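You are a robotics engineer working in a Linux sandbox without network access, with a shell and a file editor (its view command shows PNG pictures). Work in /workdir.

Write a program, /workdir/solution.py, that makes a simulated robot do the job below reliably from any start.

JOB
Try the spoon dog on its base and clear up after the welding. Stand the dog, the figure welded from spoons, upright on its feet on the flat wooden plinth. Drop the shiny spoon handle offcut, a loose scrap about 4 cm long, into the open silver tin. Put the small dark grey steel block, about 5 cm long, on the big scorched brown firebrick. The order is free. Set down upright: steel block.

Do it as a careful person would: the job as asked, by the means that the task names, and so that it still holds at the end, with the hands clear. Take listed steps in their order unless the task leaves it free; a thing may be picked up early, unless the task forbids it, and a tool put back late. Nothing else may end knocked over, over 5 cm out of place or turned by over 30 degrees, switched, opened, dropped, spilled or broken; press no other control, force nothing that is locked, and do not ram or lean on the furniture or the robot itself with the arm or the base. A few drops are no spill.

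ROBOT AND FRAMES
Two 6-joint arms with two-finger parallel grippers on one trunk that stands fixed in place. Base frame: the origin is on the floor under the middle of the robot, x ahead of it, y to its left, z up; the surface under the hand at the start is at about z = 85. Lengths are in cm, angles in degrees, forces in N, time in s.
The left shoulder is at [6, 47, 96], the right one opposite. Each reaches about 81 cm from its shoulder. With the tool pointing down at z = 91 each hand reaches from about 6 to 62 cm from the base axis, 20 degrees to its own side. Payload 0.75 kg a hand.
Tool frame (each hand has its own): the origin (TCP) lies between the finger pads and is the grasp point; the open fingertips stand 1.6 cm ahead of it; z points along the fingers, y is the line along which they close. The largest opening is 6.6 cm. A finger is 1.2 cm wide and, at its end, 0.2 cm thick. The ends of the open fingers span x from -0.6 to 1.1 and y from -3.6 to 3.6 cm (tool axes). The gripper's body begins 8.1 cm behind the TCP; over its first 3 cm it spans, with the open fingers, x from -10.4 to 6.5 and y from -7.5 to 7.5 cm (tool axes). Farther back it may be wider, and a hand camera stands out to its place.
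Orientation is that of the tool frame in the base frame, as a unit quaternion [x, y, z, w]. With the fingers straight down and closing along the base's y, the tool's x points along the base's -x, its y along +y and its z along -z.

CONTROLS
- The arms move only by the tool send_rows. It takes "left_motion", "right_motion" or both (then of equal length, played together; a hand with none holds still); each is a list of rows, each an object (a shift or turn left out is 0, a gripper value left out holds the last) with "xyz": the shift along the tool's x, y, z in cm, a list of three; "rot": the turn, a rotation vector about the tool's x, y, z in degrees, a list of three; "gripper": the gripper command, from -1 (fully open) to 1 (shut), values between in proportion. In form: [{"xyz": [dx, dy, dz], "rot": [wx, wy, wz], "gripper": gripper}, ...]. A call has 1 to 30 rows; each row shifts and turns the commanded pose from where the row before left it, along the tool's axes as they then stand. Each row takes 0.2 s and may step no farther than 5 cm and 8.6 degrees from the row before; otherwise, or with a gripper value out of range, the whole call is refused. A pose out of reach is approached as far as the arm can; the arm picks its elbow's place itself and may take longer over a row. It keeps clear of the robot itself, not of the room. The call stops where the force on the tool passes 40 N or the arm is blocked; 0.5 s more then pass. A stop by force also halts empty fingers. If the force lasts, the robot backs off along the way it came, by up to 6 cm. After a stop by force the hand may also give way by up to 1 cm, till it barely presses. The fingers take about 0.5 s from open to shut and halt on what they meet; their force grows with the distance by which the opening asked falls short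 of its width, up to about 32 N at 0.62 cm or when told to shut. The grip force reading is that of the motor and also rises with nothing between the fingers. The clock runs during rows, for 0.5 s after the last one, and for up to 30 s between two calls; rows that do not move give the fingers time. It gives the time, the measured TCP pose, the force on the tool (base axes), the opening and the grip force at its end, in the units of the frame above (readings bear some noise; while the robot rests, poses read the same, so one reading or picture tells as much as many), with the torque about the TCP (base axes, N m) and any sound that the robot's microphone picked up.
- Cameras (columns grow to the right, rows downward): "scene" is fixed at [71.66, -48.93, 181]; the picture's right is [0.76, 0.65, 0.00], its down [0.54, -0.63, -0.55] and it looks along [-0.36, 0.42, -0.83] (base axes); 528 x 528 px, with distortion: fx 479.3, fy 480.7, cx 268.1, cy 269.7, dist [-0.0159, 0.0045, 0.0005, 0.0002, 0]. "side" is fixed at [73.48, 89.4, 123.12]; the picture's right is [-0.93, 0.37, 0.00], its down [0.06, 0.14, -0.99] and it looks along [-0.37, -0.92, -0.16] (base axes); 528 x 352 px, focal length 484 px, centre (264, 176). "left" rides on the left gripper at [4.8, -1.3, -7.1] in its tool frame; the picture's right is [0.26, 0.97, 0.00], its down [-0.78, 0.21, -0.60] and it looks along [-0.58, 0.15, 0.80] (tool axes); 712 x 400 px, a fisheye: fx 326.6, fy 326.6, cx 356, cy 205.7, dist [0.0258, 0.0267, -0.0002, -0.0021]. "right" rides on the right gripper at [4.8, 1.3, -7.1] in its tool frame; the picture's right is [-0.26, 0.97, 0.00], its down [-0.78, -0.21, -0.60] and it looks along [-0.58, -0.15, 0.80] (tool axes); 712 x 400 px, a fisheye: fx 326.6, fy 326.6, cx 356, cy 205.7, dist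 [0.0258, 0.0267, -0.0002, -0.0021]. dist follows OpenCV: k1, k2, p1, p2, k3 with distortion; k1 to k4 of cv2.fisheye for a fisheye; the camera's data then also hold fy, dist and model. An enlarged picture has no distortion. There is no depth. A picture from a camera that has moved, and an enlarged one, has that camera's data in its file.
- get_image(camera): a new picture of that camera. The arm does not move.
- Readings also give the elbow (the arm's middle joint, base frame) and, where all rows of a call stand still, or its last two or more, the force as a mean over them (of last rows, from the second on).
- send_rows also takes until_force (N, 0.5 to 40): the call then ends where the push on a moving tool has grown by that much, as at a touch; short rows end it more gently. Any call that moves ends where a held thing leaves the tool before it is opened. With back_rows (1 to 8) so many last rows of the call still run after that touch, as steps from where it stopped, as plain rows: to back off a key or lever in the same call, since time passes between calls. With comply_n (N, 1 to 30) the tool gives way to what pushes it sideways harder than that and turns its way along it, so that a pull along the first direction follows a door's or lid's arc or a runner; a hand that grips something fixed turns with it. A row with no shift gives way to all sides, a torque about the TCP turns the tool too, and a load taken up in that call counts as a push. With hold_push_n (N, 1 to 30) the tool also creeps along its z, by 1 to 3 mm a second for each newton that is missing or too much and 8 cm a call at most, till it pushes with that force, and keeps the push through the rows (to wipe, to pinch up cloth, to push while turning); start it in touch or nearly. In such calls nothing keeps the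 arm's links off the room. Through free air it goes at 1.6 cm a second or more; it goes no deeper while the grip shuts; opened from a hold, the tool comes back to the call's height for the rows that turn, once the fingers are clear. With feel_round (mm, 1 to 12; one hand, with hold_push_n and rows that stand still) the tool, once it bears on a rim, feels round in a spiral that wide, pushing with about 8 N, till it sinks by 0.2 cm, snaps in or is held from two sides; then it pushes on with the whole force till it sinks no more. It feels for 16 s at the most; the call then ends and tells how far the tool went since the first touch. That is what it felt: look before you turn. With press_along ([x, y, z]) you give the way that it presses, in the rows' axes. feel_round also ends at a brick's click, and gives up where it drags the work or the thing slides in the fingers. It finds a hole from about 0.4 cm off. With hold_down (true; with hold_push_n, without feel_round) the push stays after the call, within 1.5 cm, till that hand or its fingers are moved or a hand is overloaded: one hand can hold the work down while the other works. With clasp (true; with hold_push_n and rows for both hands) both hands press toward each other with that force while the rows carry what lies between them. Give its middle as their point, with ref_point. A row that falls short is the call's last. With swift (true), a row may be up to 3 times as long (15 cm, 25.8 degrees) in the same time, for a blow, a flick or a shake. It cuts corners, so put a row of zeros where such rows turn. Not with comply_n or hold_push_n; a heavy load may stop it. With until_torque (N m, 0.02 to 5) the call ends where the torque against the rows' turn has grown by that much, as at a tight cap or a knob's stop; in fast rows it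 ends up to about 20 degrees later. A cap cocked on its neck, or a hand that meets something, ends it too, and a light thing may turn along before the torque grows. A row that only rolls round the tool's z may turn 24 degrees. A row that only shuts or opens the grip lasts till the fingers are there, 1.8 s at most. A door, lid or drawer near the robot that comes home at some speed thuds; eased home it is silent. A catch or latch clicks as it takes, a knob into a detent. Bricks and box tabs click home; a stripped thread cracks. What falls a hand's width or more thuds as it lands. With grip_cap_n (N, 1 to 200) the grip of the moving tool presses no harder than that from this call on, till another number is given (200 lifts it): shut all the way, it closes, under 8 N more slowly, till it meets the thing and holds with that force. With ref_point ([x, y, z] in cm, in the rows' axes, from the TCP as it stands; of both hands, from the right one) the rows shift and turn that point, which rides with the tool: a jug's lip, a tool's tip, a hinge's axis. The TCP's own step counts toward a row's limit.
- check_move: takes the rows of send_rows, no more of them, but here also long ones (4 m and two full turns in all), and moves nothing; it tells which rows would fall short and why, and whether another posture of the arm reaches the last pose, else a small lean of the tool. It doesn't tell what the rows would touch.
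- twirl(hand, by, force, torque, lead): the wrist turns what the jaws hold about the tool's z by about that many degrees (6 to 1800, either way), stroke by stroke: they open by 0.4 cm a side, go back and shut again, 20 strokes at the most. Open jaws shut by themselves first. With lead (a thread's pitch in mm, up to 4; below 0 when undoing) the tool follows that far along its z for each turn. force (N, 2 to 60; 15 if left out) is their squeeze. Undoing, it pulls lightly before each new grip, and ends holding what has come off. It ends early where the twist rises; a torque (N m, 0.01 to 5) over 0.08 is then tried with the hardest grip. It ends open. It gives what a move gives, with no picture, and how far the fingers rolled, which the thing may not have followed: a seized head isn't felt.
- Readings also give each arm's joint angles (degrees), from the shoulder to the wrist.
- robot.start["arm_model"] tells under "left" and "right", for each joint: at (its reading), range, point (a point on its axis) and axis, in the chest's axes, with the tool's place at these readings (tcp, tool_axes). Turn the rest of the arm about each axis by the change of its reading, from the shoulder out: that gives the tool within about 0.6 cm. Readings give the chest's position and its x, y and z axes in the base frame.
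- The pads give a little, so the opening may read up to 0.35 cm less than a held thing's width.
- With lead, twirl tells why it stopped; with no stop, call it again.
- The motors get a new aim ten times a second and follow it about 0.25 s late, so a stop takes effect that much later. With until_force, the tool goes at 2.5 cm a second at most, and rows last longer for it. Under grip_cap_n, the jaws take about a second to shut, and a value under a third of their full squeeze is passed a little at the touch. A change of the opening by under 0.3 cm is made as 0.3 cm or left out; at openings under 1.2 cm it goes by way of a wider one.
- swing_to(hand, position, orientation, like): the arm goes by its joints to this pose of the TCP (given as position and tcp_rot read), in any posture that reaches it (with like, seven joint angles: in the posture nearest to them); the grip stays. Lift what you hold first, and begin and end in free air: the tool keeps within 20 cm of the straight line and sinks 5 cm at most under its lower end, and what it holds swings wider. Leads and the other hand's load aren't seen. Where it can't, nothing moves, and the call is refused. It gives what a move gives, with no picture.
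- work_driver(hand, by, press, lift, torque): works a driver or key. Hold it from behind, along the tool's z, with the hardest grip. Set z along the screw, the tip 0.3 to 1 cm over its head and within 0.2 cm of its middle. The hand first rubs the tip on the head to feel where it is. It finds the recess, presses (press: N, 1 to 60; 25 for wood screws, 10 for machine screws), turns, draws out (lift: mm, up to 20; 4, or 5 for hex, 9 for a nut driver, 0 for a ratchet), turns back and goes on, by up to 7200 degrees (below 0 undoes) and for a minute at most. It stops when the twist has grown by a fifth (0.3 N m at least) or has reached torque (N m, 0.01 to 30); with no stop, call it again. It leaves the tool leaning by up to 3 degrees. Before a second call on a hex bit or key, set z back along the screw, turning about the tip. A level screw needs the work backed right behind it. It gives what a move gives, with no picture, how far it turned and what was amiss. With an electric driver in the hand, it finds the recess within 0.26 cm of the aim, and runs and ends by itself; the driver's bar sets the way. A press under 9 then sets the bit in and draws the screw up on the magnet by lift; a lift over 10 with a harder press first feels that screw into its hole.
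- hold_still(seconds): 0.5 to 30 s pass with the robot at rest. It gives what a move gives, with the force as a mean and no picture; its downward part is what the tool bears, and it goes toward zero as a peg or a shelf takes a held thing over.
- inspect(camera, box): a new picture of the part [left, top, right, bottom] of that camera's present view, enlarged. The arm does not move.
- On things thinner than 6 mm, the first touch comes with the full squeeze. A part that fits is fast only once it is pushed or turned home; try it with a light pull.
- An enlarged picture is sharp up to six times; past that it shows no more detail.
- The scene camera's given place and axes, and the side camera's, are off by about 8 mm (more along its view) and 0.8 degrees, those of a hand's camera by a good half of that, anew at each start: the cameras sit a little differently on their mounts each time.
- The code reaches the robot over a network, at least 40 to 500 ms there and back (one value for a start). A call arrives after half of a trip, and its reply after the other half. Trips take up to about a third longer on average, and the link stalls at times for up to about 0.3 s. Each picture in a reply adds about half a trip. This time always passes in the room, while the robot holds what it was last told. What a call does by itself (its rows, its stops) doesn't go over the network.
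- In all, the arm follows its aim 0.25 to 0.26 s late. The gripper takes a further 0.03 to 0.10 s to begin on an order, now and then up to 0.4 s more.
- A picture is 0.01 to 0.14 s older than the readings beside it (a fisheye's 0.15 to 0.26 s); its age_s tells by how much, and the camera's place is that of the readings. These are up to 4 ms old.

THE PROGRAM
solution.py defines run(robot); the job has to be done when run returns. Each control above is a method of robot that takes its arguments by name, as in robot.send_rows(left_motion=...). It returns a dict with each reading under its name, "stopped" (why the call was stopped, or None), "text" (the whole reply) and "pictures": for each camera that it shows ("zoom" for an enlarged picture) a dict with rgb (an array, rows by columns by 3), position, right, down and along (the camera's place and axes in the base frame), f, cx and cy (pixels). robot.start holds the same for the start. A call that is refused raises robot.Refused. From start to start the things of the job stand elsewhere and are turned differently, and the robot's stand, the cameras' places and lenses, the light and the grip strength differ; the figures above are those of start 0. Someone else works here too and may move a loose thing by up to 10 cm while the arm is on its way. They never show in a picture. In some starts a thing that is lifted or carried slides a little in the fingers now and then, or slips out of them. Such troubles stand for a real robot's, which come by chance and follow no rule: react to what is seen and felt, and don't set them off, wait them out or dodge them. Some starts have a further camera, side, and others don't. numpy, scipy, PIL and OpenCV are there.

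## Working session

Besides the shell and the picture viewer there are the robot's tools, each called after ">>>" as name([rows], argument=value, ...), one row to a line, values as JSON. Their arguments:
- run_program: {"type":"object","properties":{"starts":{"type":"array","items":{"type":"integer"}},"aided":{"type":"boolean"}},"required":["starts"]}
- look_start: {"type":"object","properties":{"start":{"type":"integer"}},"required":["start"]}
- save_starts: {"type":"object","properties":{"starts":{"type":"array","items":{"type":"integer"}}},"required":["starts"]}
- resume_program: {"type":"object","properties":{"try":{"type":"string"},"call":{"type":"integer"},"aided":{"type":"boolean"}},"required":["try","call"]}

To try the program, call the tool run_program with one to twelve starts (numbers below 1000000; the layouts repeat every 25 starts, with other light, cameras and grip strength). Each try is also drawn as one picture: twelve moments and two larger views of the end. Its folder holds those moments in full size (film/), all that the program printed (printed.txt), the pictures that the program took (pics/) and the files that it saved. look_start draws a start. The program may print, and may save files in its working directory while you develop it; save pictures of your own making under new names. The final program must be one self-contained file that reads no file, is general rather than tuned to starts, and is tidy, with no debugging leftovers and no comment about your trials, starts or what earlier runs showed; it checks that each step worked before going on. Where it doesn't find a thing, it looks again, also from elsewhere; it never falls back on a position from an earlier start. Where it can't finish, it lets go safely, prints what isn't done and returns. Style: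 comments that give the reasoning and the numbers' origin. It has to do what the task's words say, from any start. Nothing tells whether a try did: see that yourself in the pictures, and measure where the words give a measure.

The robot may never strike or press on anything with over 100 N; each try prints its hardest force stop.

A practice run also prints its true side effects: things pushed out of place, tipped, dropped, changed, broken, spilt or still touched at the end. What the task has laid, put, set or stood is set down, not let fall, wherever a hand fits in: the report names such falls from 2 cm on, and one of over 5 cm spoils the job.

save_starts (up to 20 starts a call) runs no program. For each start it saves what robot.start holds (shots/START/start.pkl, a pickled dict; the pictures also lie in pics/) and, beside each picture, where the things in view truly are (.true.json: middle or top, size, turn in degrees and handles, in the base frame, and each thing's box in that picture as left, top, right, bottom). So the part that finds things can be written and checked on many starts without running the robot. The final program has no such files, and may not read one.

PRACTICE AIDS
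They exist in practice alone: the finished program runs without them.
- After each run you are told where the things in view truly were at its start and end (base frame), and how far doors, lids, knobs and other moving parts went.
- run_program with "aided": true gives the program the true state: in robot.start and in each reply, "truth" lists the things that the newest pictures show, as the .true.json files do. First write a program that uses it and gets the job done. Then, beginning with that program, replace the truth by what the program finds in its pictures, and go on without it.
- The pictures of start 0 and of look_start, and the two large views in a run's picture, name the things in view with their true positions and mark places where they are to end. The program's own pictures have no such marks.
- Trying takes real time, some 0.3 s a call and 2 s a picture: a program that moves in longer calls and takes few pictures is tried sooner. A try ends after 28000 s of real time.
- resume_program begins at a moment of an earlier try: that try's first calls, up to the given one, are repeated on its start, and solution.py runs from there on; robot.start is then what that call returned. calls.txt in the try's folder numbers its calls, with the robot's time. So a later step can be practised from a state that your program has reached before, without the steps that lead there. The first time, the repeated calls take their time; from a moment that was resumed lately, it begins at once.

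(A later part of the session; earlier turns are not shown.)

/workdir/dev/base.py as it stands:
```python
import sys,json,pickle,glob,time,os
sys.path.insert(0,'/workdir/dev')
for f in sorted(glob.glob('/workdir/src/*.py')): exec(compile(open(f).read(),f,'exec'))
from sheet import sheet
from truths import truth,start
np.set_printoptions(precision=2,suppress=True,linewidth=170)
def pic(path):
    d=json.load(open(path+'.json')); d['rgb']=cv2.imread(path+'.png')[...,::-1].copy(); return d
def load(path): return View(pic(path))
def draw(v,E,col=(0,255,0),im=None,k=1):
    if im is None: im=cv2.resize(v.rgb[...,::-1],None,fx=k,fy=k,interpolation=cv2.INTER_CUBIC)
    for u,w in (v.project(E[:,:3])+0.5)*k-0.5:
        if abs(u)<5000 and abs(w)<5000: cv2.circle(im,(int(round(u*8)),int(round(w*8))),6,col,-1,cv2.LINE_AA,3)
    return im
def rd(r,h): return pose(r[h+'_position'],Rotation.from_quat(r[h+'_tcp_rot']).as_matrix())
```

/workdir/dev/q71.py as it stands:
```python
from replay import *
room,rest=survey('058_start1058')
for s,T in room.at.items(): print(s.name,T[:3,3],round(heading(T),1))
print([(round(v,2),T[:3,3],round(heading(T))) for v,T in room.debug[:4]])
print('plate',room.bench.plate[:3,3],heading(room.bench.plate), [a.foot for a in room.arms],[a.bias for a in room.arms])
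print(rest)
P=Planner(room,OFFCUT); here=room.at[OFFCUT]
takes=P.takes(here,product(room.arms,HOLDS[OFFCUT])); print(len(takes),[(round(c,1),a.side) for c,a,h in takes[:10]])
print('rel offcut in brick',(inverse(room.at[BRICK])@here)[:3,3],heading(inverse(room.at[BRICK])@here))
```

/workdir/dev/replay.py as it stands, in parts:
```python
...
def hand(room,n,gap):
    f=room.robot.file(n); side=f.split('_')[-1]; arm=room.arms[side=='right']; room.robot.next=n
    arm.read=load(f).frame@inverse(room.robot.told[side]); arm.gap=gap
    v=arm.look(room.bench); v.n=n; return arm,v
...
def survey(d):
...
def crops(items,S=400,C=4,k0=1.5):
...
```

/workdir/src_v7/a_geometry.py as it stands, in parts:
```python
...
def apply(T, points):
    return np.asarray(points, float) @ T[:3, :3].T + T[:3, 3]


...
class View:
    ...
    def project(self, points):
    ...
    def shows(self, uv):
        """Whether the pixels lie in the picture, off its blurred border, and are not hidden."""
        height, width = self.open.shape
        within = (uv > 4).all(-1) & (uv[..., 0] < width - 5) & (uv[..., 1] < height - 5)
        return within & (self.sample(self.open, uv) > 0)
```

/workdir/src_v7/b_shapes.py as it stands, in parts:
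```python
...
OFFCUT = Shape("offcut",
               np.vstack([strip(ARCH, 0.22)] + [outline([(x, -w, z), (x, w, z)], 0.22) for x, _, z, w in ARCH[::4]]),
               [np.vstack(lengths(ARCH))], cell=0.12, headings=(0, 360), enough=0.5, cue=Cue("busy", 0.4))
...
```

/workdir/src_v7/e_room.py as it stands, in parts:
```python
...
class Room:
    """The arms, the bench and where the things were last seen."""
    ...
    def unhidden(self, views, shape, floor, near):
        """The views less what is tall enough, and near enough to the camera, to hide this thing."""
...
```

View /workdir/view/a.png

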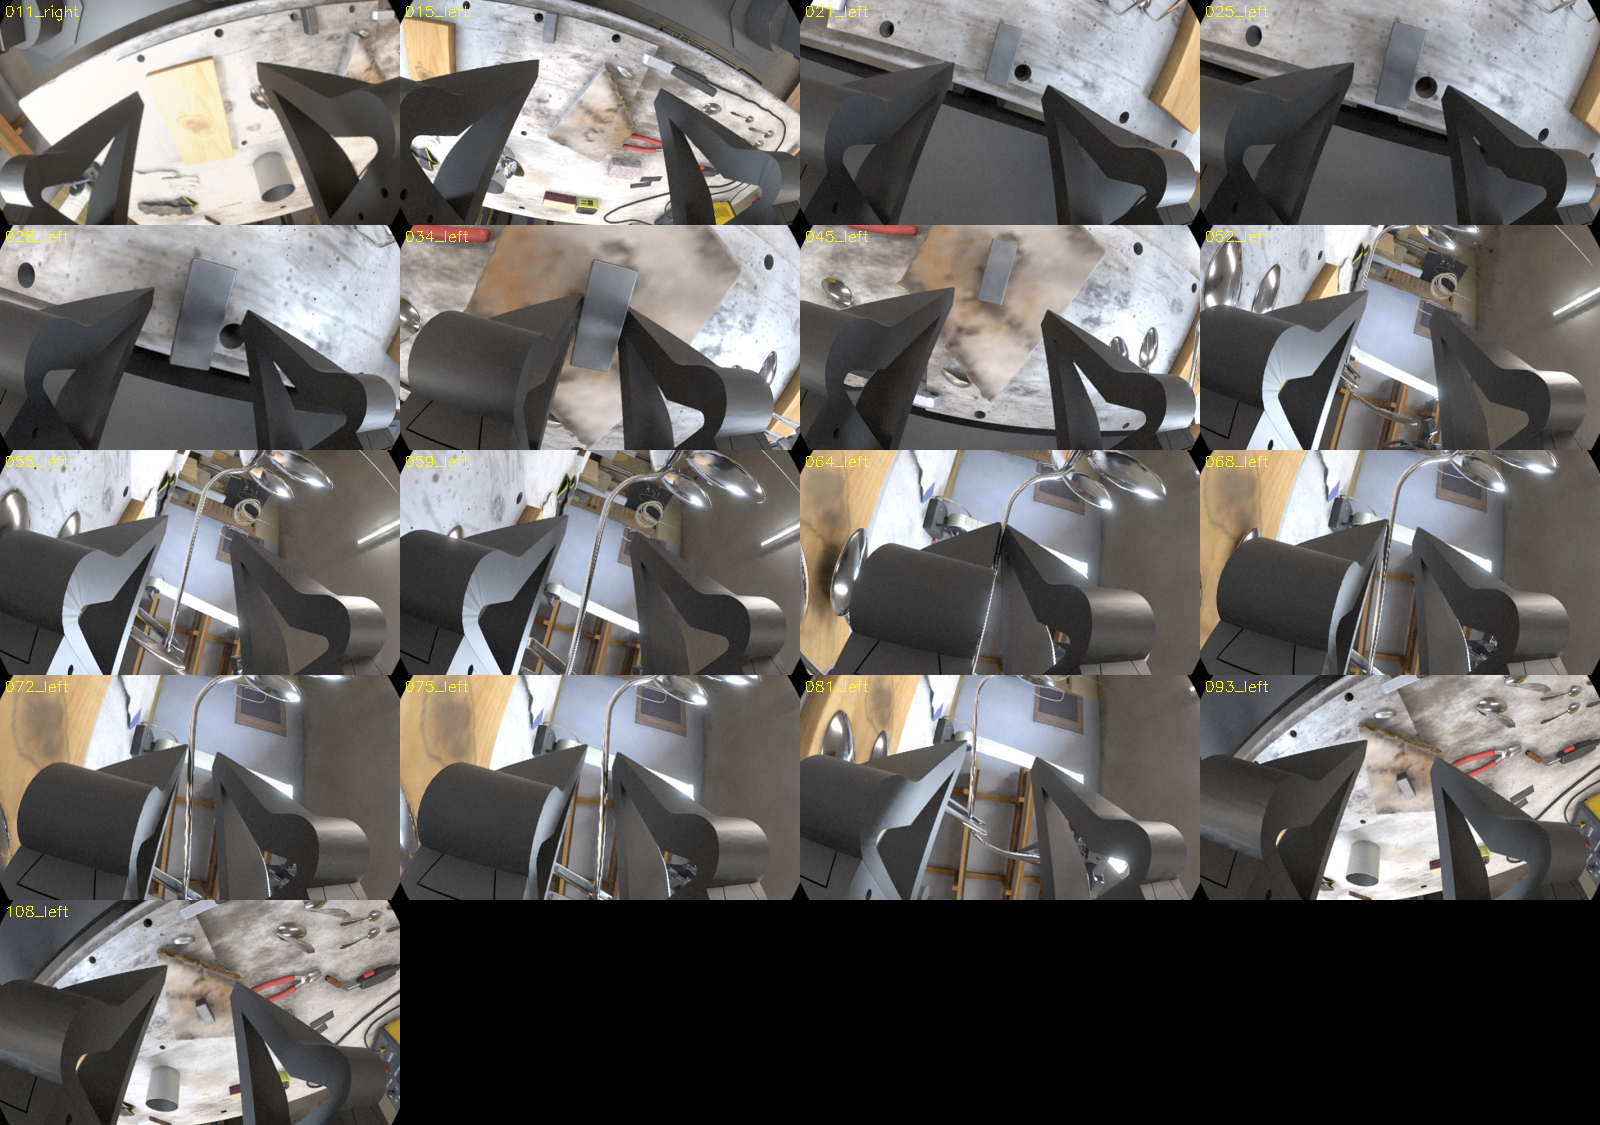

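```bash
cd /workdir; cd dev && cat > q72.py <<'EOF'
import replay
from replay import *
store={}
_seek=Room.seek
def seek(self,shape,views,*a,**k):
    store['views']=views; return _seek(self,shape,views,*a,**k)
Room.seek=seek
room,rest=survey('058_start1058')
m=room.debug; F,T=m[0][1],m[1][1]
views=store['views']+[hand(room,93,2.2)[1]]
items=[]
for U,l in ((F,'false'),(T,'true')):
    for v in room.unhidden(views,OFFCUT,87,None):
        sh=v.shows(v.project(apply(U,OFFCUT.edges[:,:3]))).mean()
        if sh>0.05: items.append((v,OFFCUT,U,f'{l} {getattr(v,"n",0)} {sh:.2f}'))
crops(items,S=300,C=5)
EOF
python3 -u q72.py
```

```text
(no output)
```

View /workdir/view/a.png

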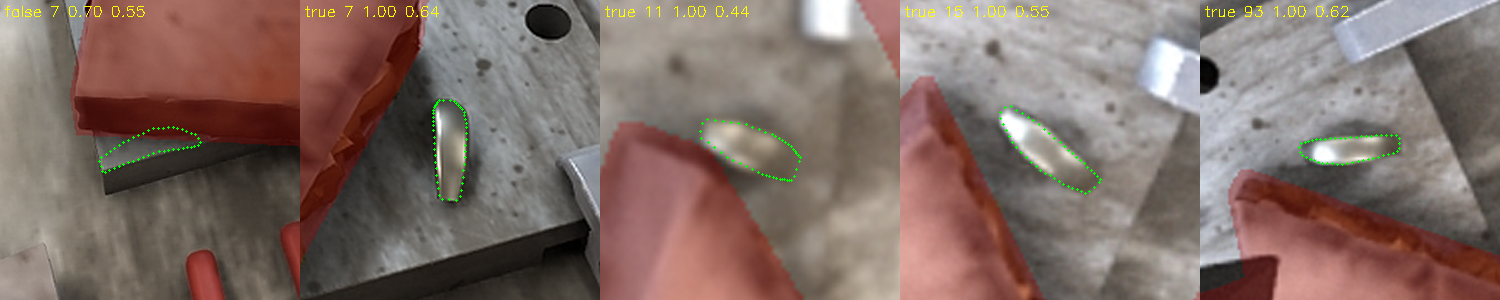

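```bash
cd /workdir && cmp solution.py /tmp/solution_v7.py && echo same && wc -l src/*.py solution.py && cat src/c_vision.py
```

```text
same
   157 src/a_geometry.py
   235 src/b_shapes.py
   340 src/c_vision.py
   239 src/d_arm.py
   395 src/e_room.py
   262 src/f_plans.py
   400 src/g_job.py
  2021 solution.py
  4049 total


# -------------------------------------------------------------------- vision


def faces(view, edges):
    """Which edges belong to a face that is turned toward the camera."""
    return ((view.eye - edges[:, :3]) * edges[:, 6:]).sum(1) >= 0


def fit_edges(scene, guess, spread, reach, finest=0.06):
    """Adjust the numbers x until the model edges lie on edges in the pictures.

    scene(x) gives pairs of a view and edges. The edge strength is sampled across each
    model edge, up to reach cm away, and a narrowing window picks what counts, so that
    glints and shadows pull little. spread says how far x may be from the guess.
    """
    guess, spread = np.asarray(guess, float), np.asarray(spread, float)
    x = guess.copy()
    for span in np.geomspace(reach, max(4 * finest, reach / 4), 3):
        across = np.linspace(-span, span, 41 if span < 0.6 else 61)
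        nudged = [scene(x + 1e-3 * e) for e in np.eye(len(x))]
        slopes, strengths = [], []
        for k, (view, edges) in enumerate(scene(x)):
            uv = view.project(edges[:, :3])
            along = unit(view.project(edges[:, :3] + 0.01 * edges[:, 3:6]) - uv)
            normal = along[:, ::-1] * [-1, 1]
            per_cm = view.focal[0] / np.linalg.norm(edges[:, :3] - view.eye, axis=1)
            slopes.append(np.stack([((n[k][0].project(n[k][1][:, :3]) - uv) * normal).sum(1) / per_cm / 1e-3
                                    for n in nudged], 1))
            spots = uv[:, None] + normal[:, None] * (across * per_cm[:, None])[..., None]
            step = sum(view.sample(view.tone, spots + (a * along + normal)[:, None])
                       - view.sample(view.tone, spots + (a * along - normal)[:, None]) for a in (-2, 0, 2))
            step = np.linalg.norm(step, axis=-1) / 3
            # A step of 0.12 (12 %) stands clear of grain and mottle; more adds little.
            strength = step ** 2 / (step ** 2 + 0.12 ** 2) * np.sqrt(step + 0.05)
            strengths.append(strength * view.shows(spots) * faces(view, edges)[:, None])
        J, strength, change = np.vstack(slopes), np.vstack(strengths), np.zeros(len(x))
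        for width in np.geomspace(span / 2, max(finest, span / 8), 12):
            window = np.exp(-0.5 * ((across - (J @ change)[:, None]) / width) ** 2)
            pull = window * strength
            support = pull.sum(1) / window.sum(1).clip(1e-6)
            aim = (pull * across).sum(1) / pull.sum(1).clip(1e-9)
            weight = support / (support + 0.03) / (2 * width) ** 2
            change = np.linalg.solve(J.T @ (J * weight[:, None]) + np.diag(spread ** -2.0),
                                     J.T @ (weight * aim) + (guess - x) / spread ** 2)
        x = x + change
    return x


def edge_field(tone, faint=0.12):
    """Edge strength (0 to 1) as a complex number at twice the angle of the edge's normal."""
    slope = cv2.Sobel(tone, cv2.CV_32F, 1, 0, scale=0.25) + 1j * cv2.Sobel(tone, cv2.CV_32F, 0, 1, scale=0.25)
    square = (slope * slope).sum(2)
    return (square / (np.abs(square) + faint ** 2)).astype(np.complex64)


def quality(name, tone):
    """How dark, how warm or how busy with edges a picture is at each pixel."""
    if name == "dark":
        return -tone[..., 0]
    if name == "warm":
        return np.ascontiguousarray(tone[..., 1])
    return cv2.GaussianBlur(np.abs(edge_field(tone, 0.25)), (0, 0), 1.5)


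def search(shape, views, floor, spots, count):
    """The likeliest poses of a shape that stands at height floor, on one of the spots.

    The pictures are redrawn as seen from straight above at each height at which the
    shape has level edges; there every place and heading can be scored by shifting.
    The spots are points 1 cm apart.
    """
    cell, low = shape.cell, spots[:, :2].min(0) - 0.5
    pad = int((shape.radius + 3) / cell)
    size = ((spots[:, :2].max(0) + 0.5 - low) / cell).astype(int) + 1
    xs, ys = (low[k] + cell * np.arange(-pad, size[k] + pad) for k in (0, 1))
    grid = np.stack(np.broadcast_arrays(xs, ys[:, None], floor), -1)

    near = cKDTree(spots[:, :2]).query(grid[..., :2], p=np.inf, distance_upper_bound=0.6)[0] < 1

    def from_above(z, measure):
        total, weight = 0, np.zeros(grid.shape[:2], np.float32)
        for view in views:
            uv = view.project(grid + z * Z)
            shown = cv2.erode(view.shows(uv).astype(np.uint8), np.ones((3, 3))) > 0
            if shown.any():
                values = measure(view.sample(view.tone, uv))
                if not np.iscomplexobj(values):  # each camera has its own brightness and cast
                    values = values - np.median(values[shown & near] if (shown & near).any() else values[shown])
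                total, weight = total + values * shown, weight + shown
        return total / np.maximum(weight, 1)

    def gathered(fields, points):
        total = np.zeros(size[::-1], np.float32)
        for field, (i, j) in zip(fields, np.round(points[:, :2] / cell).astype(int) + pad):
            total += field[j:j + size[1], i:i + size[0]]
        return total / len(points)

    # One map for each height and each of eight directions tells how well an edge would fit there.
    edges = shape.edges[np.abs(shape.edges[:, 5]) < 0.65]  # those within 40 degrees of level
    levels = np.round(edges[:, 2] / (2.5 * cell))
    responses = {}
    for level in set(levels):
        field = from_above(edges[levels == level, 2].mean(), edge_field)
        responses[level] = [cv2.GaussianBlur(-(field * np.exp(-1j * k * np.pi / 4)).real.astype(np.float32),
                                             (0, 0), 0.8) for k in range(8)]
    if shape.cue:
        name, contrast, lowest, _ = shape.cue
        # A solid covers its own footprint at every height; beside it, one height shows past it.
        cover = np.tanh(np.minimum(*(from_above(z, lambda tone: quality(name, tone))
                                     for z in (lowest, shape.height))) / contrast)
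        inner, outer = (border(shape.footprint, 0, k * cell, 6 * cell) for k in (-3, 4))

    best, best_turn = np.full(size[::-1], -1.0), np.zeros(size[::-1])
    sight = views[-1].eye - spots.mean(0)
    for angle in np.arange(*shape.headings, np.degrees(2 * cell / shape.radius)):
        T = pose(axes=turn(Z, angle))
        E = carried(T, edges)
        shown = E[:, 6:] @ sight >= 0
        ways = np.round(np.arctan2(E[:, 4], E[:, 3]) * 8 / np.pi).astype(int) % 8
        score = gathered([responses[level][k] for level, k in zip(levels[shown], ways[shown])], E[shown])
        if shape.cue:
            score += 0.7 * (gathered([cover] * len(inner), apply(T, inner))
                            - gathered([cover] * len(outer), apply(T, outer)))
        if shape.small:  # a long edge matches as well one length farther along, either way
            along = np.round(2 * shape.radius / cell * T[1::-1, 0]).astype(int)
            score -= np.minimum(np.roll(score, along, (0, 1)), np.roll(score, -along, (0, 1))).clip(0)
        best_turn[score > best] = angle
        best = np.maximum(best, score)
    best[~near[pad:-pad, pad:-pad]] = -2
    found = []
    for _ in range(count):
        j, i = np.unravel_index(best.argmax(), best.shape)
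        found.append(pose((low[0] + i * cell, low[1] + j * cell, floor), turn(Z, best_turn[j, i])))
        # The next has to lie elsewhere. The brick's long sides match again only 2 cm (6 cells) along.
        cv2.circle(best, (int(i), int(j)), 4 if shape is BRICK else 8, -2.0, -1)
    return found


def score(shape, views, T):
    """How well the pictures show the shape at the pose T: about 0 for not at all, 1 at best."""
    edges, total, seen = carried(T, shape.edges), 0.0, 0.0
    for view in views:
        uv = view.project(edges[:, :3])
        shown = view.shows(uv) & faces(view, edges)
        if shown.sum() < 5:
            continue
        # The picture is judged at about the coarseness of the shape's own grid.
        per_cell = shape.cell * view.focal[0] / np.linalg.norm(T[:3, 3] - view.eye)
        shrink = 2 ** min(0, np.round(3 * np.log2(1.5 / per_cell)) / 3)
        if shrink not in view.shrunk:
            tone = cv2.resize(view.tone, None, fx=shrink, fy=shrink, interpolation=cv2.INTER_AREA)
            view.shrunk[shrink] = tone, edge_field(tone)[..., None].view(np.float32)
        tone, field = view.shrunk[shrink]

        def agreement(E):
            at = view.project(E[..., :3])
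            along = unit(view.project(E[..., :3] + 0.01 * E[..., 3:6]) - at) @ [1, 1j]
            return -(view.sample(field, (at + 0.5) * shrink - 0.5) @ [1, 1j] * along.conj() ** 2).real

        value = agreement(edges)[shown].mean()
        if shape.cue:  # compare a rim just inside the outline with one just outside
            name, contrast, lowest, weight = shape.cue
            corners = shape.parts[0][shape.parts[0][:, 2] >= lowest]
            hull = cv2.convexHull(view.project(apply(T, corners)).astype(np.float32))[:, 0]
            rims = [border(hull, 0, k * per_cell, 2 * per_cell)[:, :2] for k in (-2, 5)]
            rims = [rim[view.shows(rim)] for rim in rims]
            if all(len(rim) for rim in rims):
                on, off = (view.sample(quality(name, tone), (rim + 0.5) * shrink - 0.5) for rim in rims)
                value = (value + weight * np.tanh(2 * (on[:, None] - off) / contrast).mean()) / (1 + weight)
        if shape.small:  # an edge that runs on past the ends, by more than stains do (0.3), counts against it
            runs = np.array([carried(T, run) for run in shape.beyond])
            ends = (agreement(runs) * view.shows(view.project(runs[..., :3]))).mean(1).reshape(2, -1).max(1)
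            value -= 0.5 * (ends - 0.3).clip(0).mean()
        share = shown.sum() / faces(view, edges).sum()
        total, seen = total + value * share, seen + share
    return total / max(seen, 0.7)  # what is mostly hidden cannot score in full


def settle(shape, views, T, spread=(1, 1, 0.03, 1e-3, 1e-3, 0.2), reach=None):
    """The pose near T that fits the pictures best; by default the thing stays level."""
    x = fit_edges(lambda x: [(view, carried(twisted(T, x), shape.edges)) for view in views],
                  np.zeros(6), spread, reach or 3 * shape.cell)
    return twisted(T, x)


def fit_plate(views):
    """The plate's best score, the change of the camera's pose that it takes, and the plate's pose."""
    anywhere = filled(rectangle(45, 120) + [42, 0], PLATE_TOP, 1.0)
    plinth = search(PLINTH, views, PLATE_TOP, anywhere, 1)[0]
    clear = [view.without([apply(plinth, PLINTH.parts[0])]) for view in views]
    # The holes repeat along the plate; that it carries the plinth tells which is which.
    spots = anywhere[depth_in(PLATE_CORNERS + plinth[:2, 3], anywhere) > 1.5]
    holes = PLATE.edges[np.hypot(*(np.abs(PLATE.edges[:, None, :2] - HOLES)).T).min(0) < 0.9]
    # A camera that sits 2 cm higher or lower than it is said to sees the plate 1.2 cm shorter or longer.
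    guesses = [(rise, shifted(T, rise * Z)) for rise in (0, -2, 2)
               for T in search(PLATE, clear, PLATE_TOP - rise, spots, 4)]
    matches = []
    for rise, guess in guesses:
        def corrected(x):
            change = twisted(guess, np.r_[0, 0, x[:3], 0]) @ inverse(guess)
            return change, twisted(guess, np.r_[x[3:5], 0, 0, 0, x[5]])

        def scene(x, edges):
            change, plate = corrected(x)
            return [(view.at(change @ view.frame), carried(plate, edges)) for view in clear]

        spread = [1.5, 0.015, 0.015, 2, 2, 0.05]  # the camera's height and lean; the plate's place and heading
        x = np.r_[rise, np.zeros(5)]
        x = fit_edges(lambda x: scene(x, np.vstack([holes, PLATE.edges[::3]])), x, spread, 1.2, 0.15)
        x = fit_edges(lambda x: scene(x, np.vstack([holes, PLATE.edges[::6]])), x, spread, 0.5)
        change, plate = corrected(x)
        matches.append((score(PLATE, [view.at(change @ view.frame) for view in clear], plate), change, plate))
    return max(matches, key=lambda match: match[0])


def locate_by(shape, T, view, mount, tool, doubt):
    """The tool's true pose and its covariance, from a shape that stands at T; or None."""
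    edges, root = carried(T, shape.edges), np.linalg.cholesky(doubt)

    def camera(x):
        return view.at(twisted(tool, root @ x) @ mount)

    def merit(x):  # x counts in standard deviations; of two like fits the nearer one wins
        return score(shape, [camera(x)], T) - 0.003 * x @ x

    def fitted(x, reach):
        return fit_edges(lambda x: [(camera(x), edges)], x, np.ones(6), reach)

    guesses = sorted(np.random.default_rng(0).normal(size=(400, 6)), key=merit)[-8:] + [np.zeros(6)]
    x = fitted(max((fitted(guess, 1.0) for guess in guesses), key=merit), 0.5)
    if score(shape, [camera(x)], T) < 0.7 * shape.enough:
        return None
    return twisted(tool, root @ x), np.diag([0.15] * 3 + [0.02] * 3) ** 2  # as well as T itself is known


class Bench:
    """The welding plate and the bench round it, as a map of their stains and scratches.

    The fixed camera draws the map. Matching a hand picture with it tells where that
    hand really is, which the motors' readings do only to a centimetre and some degrees.
    """

    CELL = 0.1

    def __init__(self, plate):
        self.plate = plate
        self.corners = apply(plate, PLATE.parts[0])
        self.rear = self.corners[:, 0].min() - 0.5  # the bench ends just behind the plate
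        self.low = np.array([self.rear, plate[1, 3] - 55])
        xs, ys = (self.low[k] + np.arange(0, extent, self.CELL) for k, extent in enumerate((62, 110)))
        self.grid = np.stack(np.broadcast_arrays(xs, ys[:, None], 0.0), -1)
        self.grid[..., 2] = self.height(self.grid)
        self.marks = self.known = None

    def height(self, points):
        return np.where(depth_in(self.corners, points) > 0, PLATE_TOP, BENCH)

    def hooks(self, spots, rest):
        """Poses of a hooked rest all round those holes that lie among the spots."""
        holes = apply(self.plate, np.c_[HOLES, np.zeros(len(HOLES))])
        out = pose(1.2 * np.sign(rest.frame[2, 0]) * X)  # from the hole to the middle of what shows
        return [pose(hole, turn(Z, angle)) @ out for hole in holes for angle in range(0, 360, 15)
                if (np.linalg.norm(spots - hole, axis=1) < 1.5).any()]

    def texture(self, view, grid):
        """Marks between 1 and 6 mm in size as seen from above, and where they are seen."""
        uv = view.project(grid)
        shown = view.shows(uv).astype(np.float32)
        grey = view.sample(view.tone, uv)[..., 0] * shown
        fine, coarse = (cv2.GaussianBlur(grey, (0, 0), s) / cv2.GaussianBlur(shown, (0, 0), s).clip(1e-3)
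                        for s in (0.8, 6))
        return np.tanh((fine - coarse) / 0.12) * shown, shown

    def draw(self, views):
        marks, shown = np.sum([self.texture(view, self.grid) for view in views], 0)
        self.marks, self.known = marks / shown.clip(1), shown.clip(0, 1)

    def matches(self, view, half, reach):
        """Points of the map, the pixels at which the view shows them, and how alike they look."""
        h, r = int(half / self.CELL), int(reach / self.CELL)
        foot = ((view.eye[:2] - self.low) / self.CELL).astype(int)
        span = int(min(1.6 * (view.eye[2] - PLATE_TOP) + 8, 45) / self.CELL)  # beyond, the view is too flat
        window = tuple(slice(max(0, c - span), max(1, c + span)) for c in foot[::-1])
        grid, marks, known = self.grid[window], self.marks[window], self.known[window]
        seen, shown = (np.pad(a, r) for a in self.texture(view, grid))
        seen += np.random.default_rng(0).normal(0, 0.01, seen.shape).astype(np.float32)  # no flat patch may match
        found = []
        for i in range(h, marks.shape[0] - h, h):
            for j in range(h, marks.shape[1] - h, h):
                patch = np.s_[i - h:i + h + 1, j - h:j + h + 1]
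                area = np.s_[i - h:i + h + 2 * r + 1, j - h:j + h + 2 * r + 1]
                if known[patch].mean() < 0.75 or shown[area].mean() < 0.5:
                    continue
                m = cv2.matchTemplate(seen[area], marks[patch], cv2.TM_CCOEFF_NORMED)
                _, top, _, (u, v) = cv2.minMaxLoc(m)
                if top > 0.35 and 0 < u < 2 * r and 0 < v < 2 * r:  # a parabola puts the peak between cells
                    shift = [at - r + (b - a) / (4 * top - 2 * a - 2 * b + 1e-9)
                             for at, a, b in ((u, m[v, u - 1], m[v, u + 1]), (v, m[v - 1, u], m[v + 1, u]))]
                    found.append(np.r_[grid[i, j], grid[i, j] + np.r_[shift, 0] * self.CELL, top])
        found = np.array(found).reshape(-1, 7)
        return found[:, :3], view.project(found[:, 3:6]), found[:, 6]

    def locate(self, view, mount, tool, doubt):
        """The tool's true pose and its covariance, from a guess with covariance doubt; or None."""
        def camera(x):
            return view.at(twisted(tool, x) @ mount)

        x, prior, dice = np.zeros(6), np.linalg.inv(doubt), np.random.default_rng(0)
        # From coarse to fine; at first as wide as four times the doubt, at the bench 25 cm away.
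        wide = np.clip(4 * np.sqrt(doubt[0, 0] + doubt[1, 1] + 25 ** 2 * np.trace(doubt[3:, 3:])), 2, 7)
        for half, reach, slack in ((2.0, wide, 0.4), (1.6, 1.5, 0.2), (1.3, 0.6, 0.1)):
            points, pixels, alike = self.matches(camera(x), half, reach)
            if len(points) < 8:
                return None
            per_cm = view.focal[0] / np.linalg.norm(points - camera(x).eye, axis=1, keepdims=True)

            def misses(x):
                miss = (camera(x).project(points) - pixels) / per_cm
                return miss, np.stack([((camera(x + 1e-4 * e).project(points) - pixels) / per_cm - miss) / 1e-4
                                       for e in np.eye(6)], -1)

            if reach == wide:  # many matches are wrong at first: try threes, keep the one most agree with
                miss, J = misses(x)
                trials = []
                for _ in range(500):
                    three = dice.choice(len(points), 3, replace=False, p=alike ** 3 / (alike ** 3).sum())
                    A = J[three].reshape(6, 6) / 0.25
                    trials.append(np.linalg.solve(A.T @ A + prior, -A.T @ miss[three].ravel() / 0.25))
                x = max(trials, key=lambda d: alike @ np.exp(-((miss + J @ d) ** 2).sum(1) / (2 * slack ** 2))
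                        - 0.1 * d @ prior @ d)
            for _ in range(8):
                miss, J = misses(x)
                weight = (alike / (1 + (miss ** 2).sum(1) / slack ** 2) / slack) ** 2
                H = np.einsum("n,nai,naj->ij", weight, J, J) + prior
                x = x - np.linalg.solve(H, np.einsum("n,nai,na->i", weight, J, miss) + prior @ x)
        agreeing = (np.linalg.norm(miss, axis=1) < 1.5 * slack).sum()  # by chance, few come within 1.5 mm
        self.debug = agreeing, len(points)
        return (twisted(tool, x), np.linalg.inv(H)) if agreeing >= max(12, 0.4 * len(points)) else None
```

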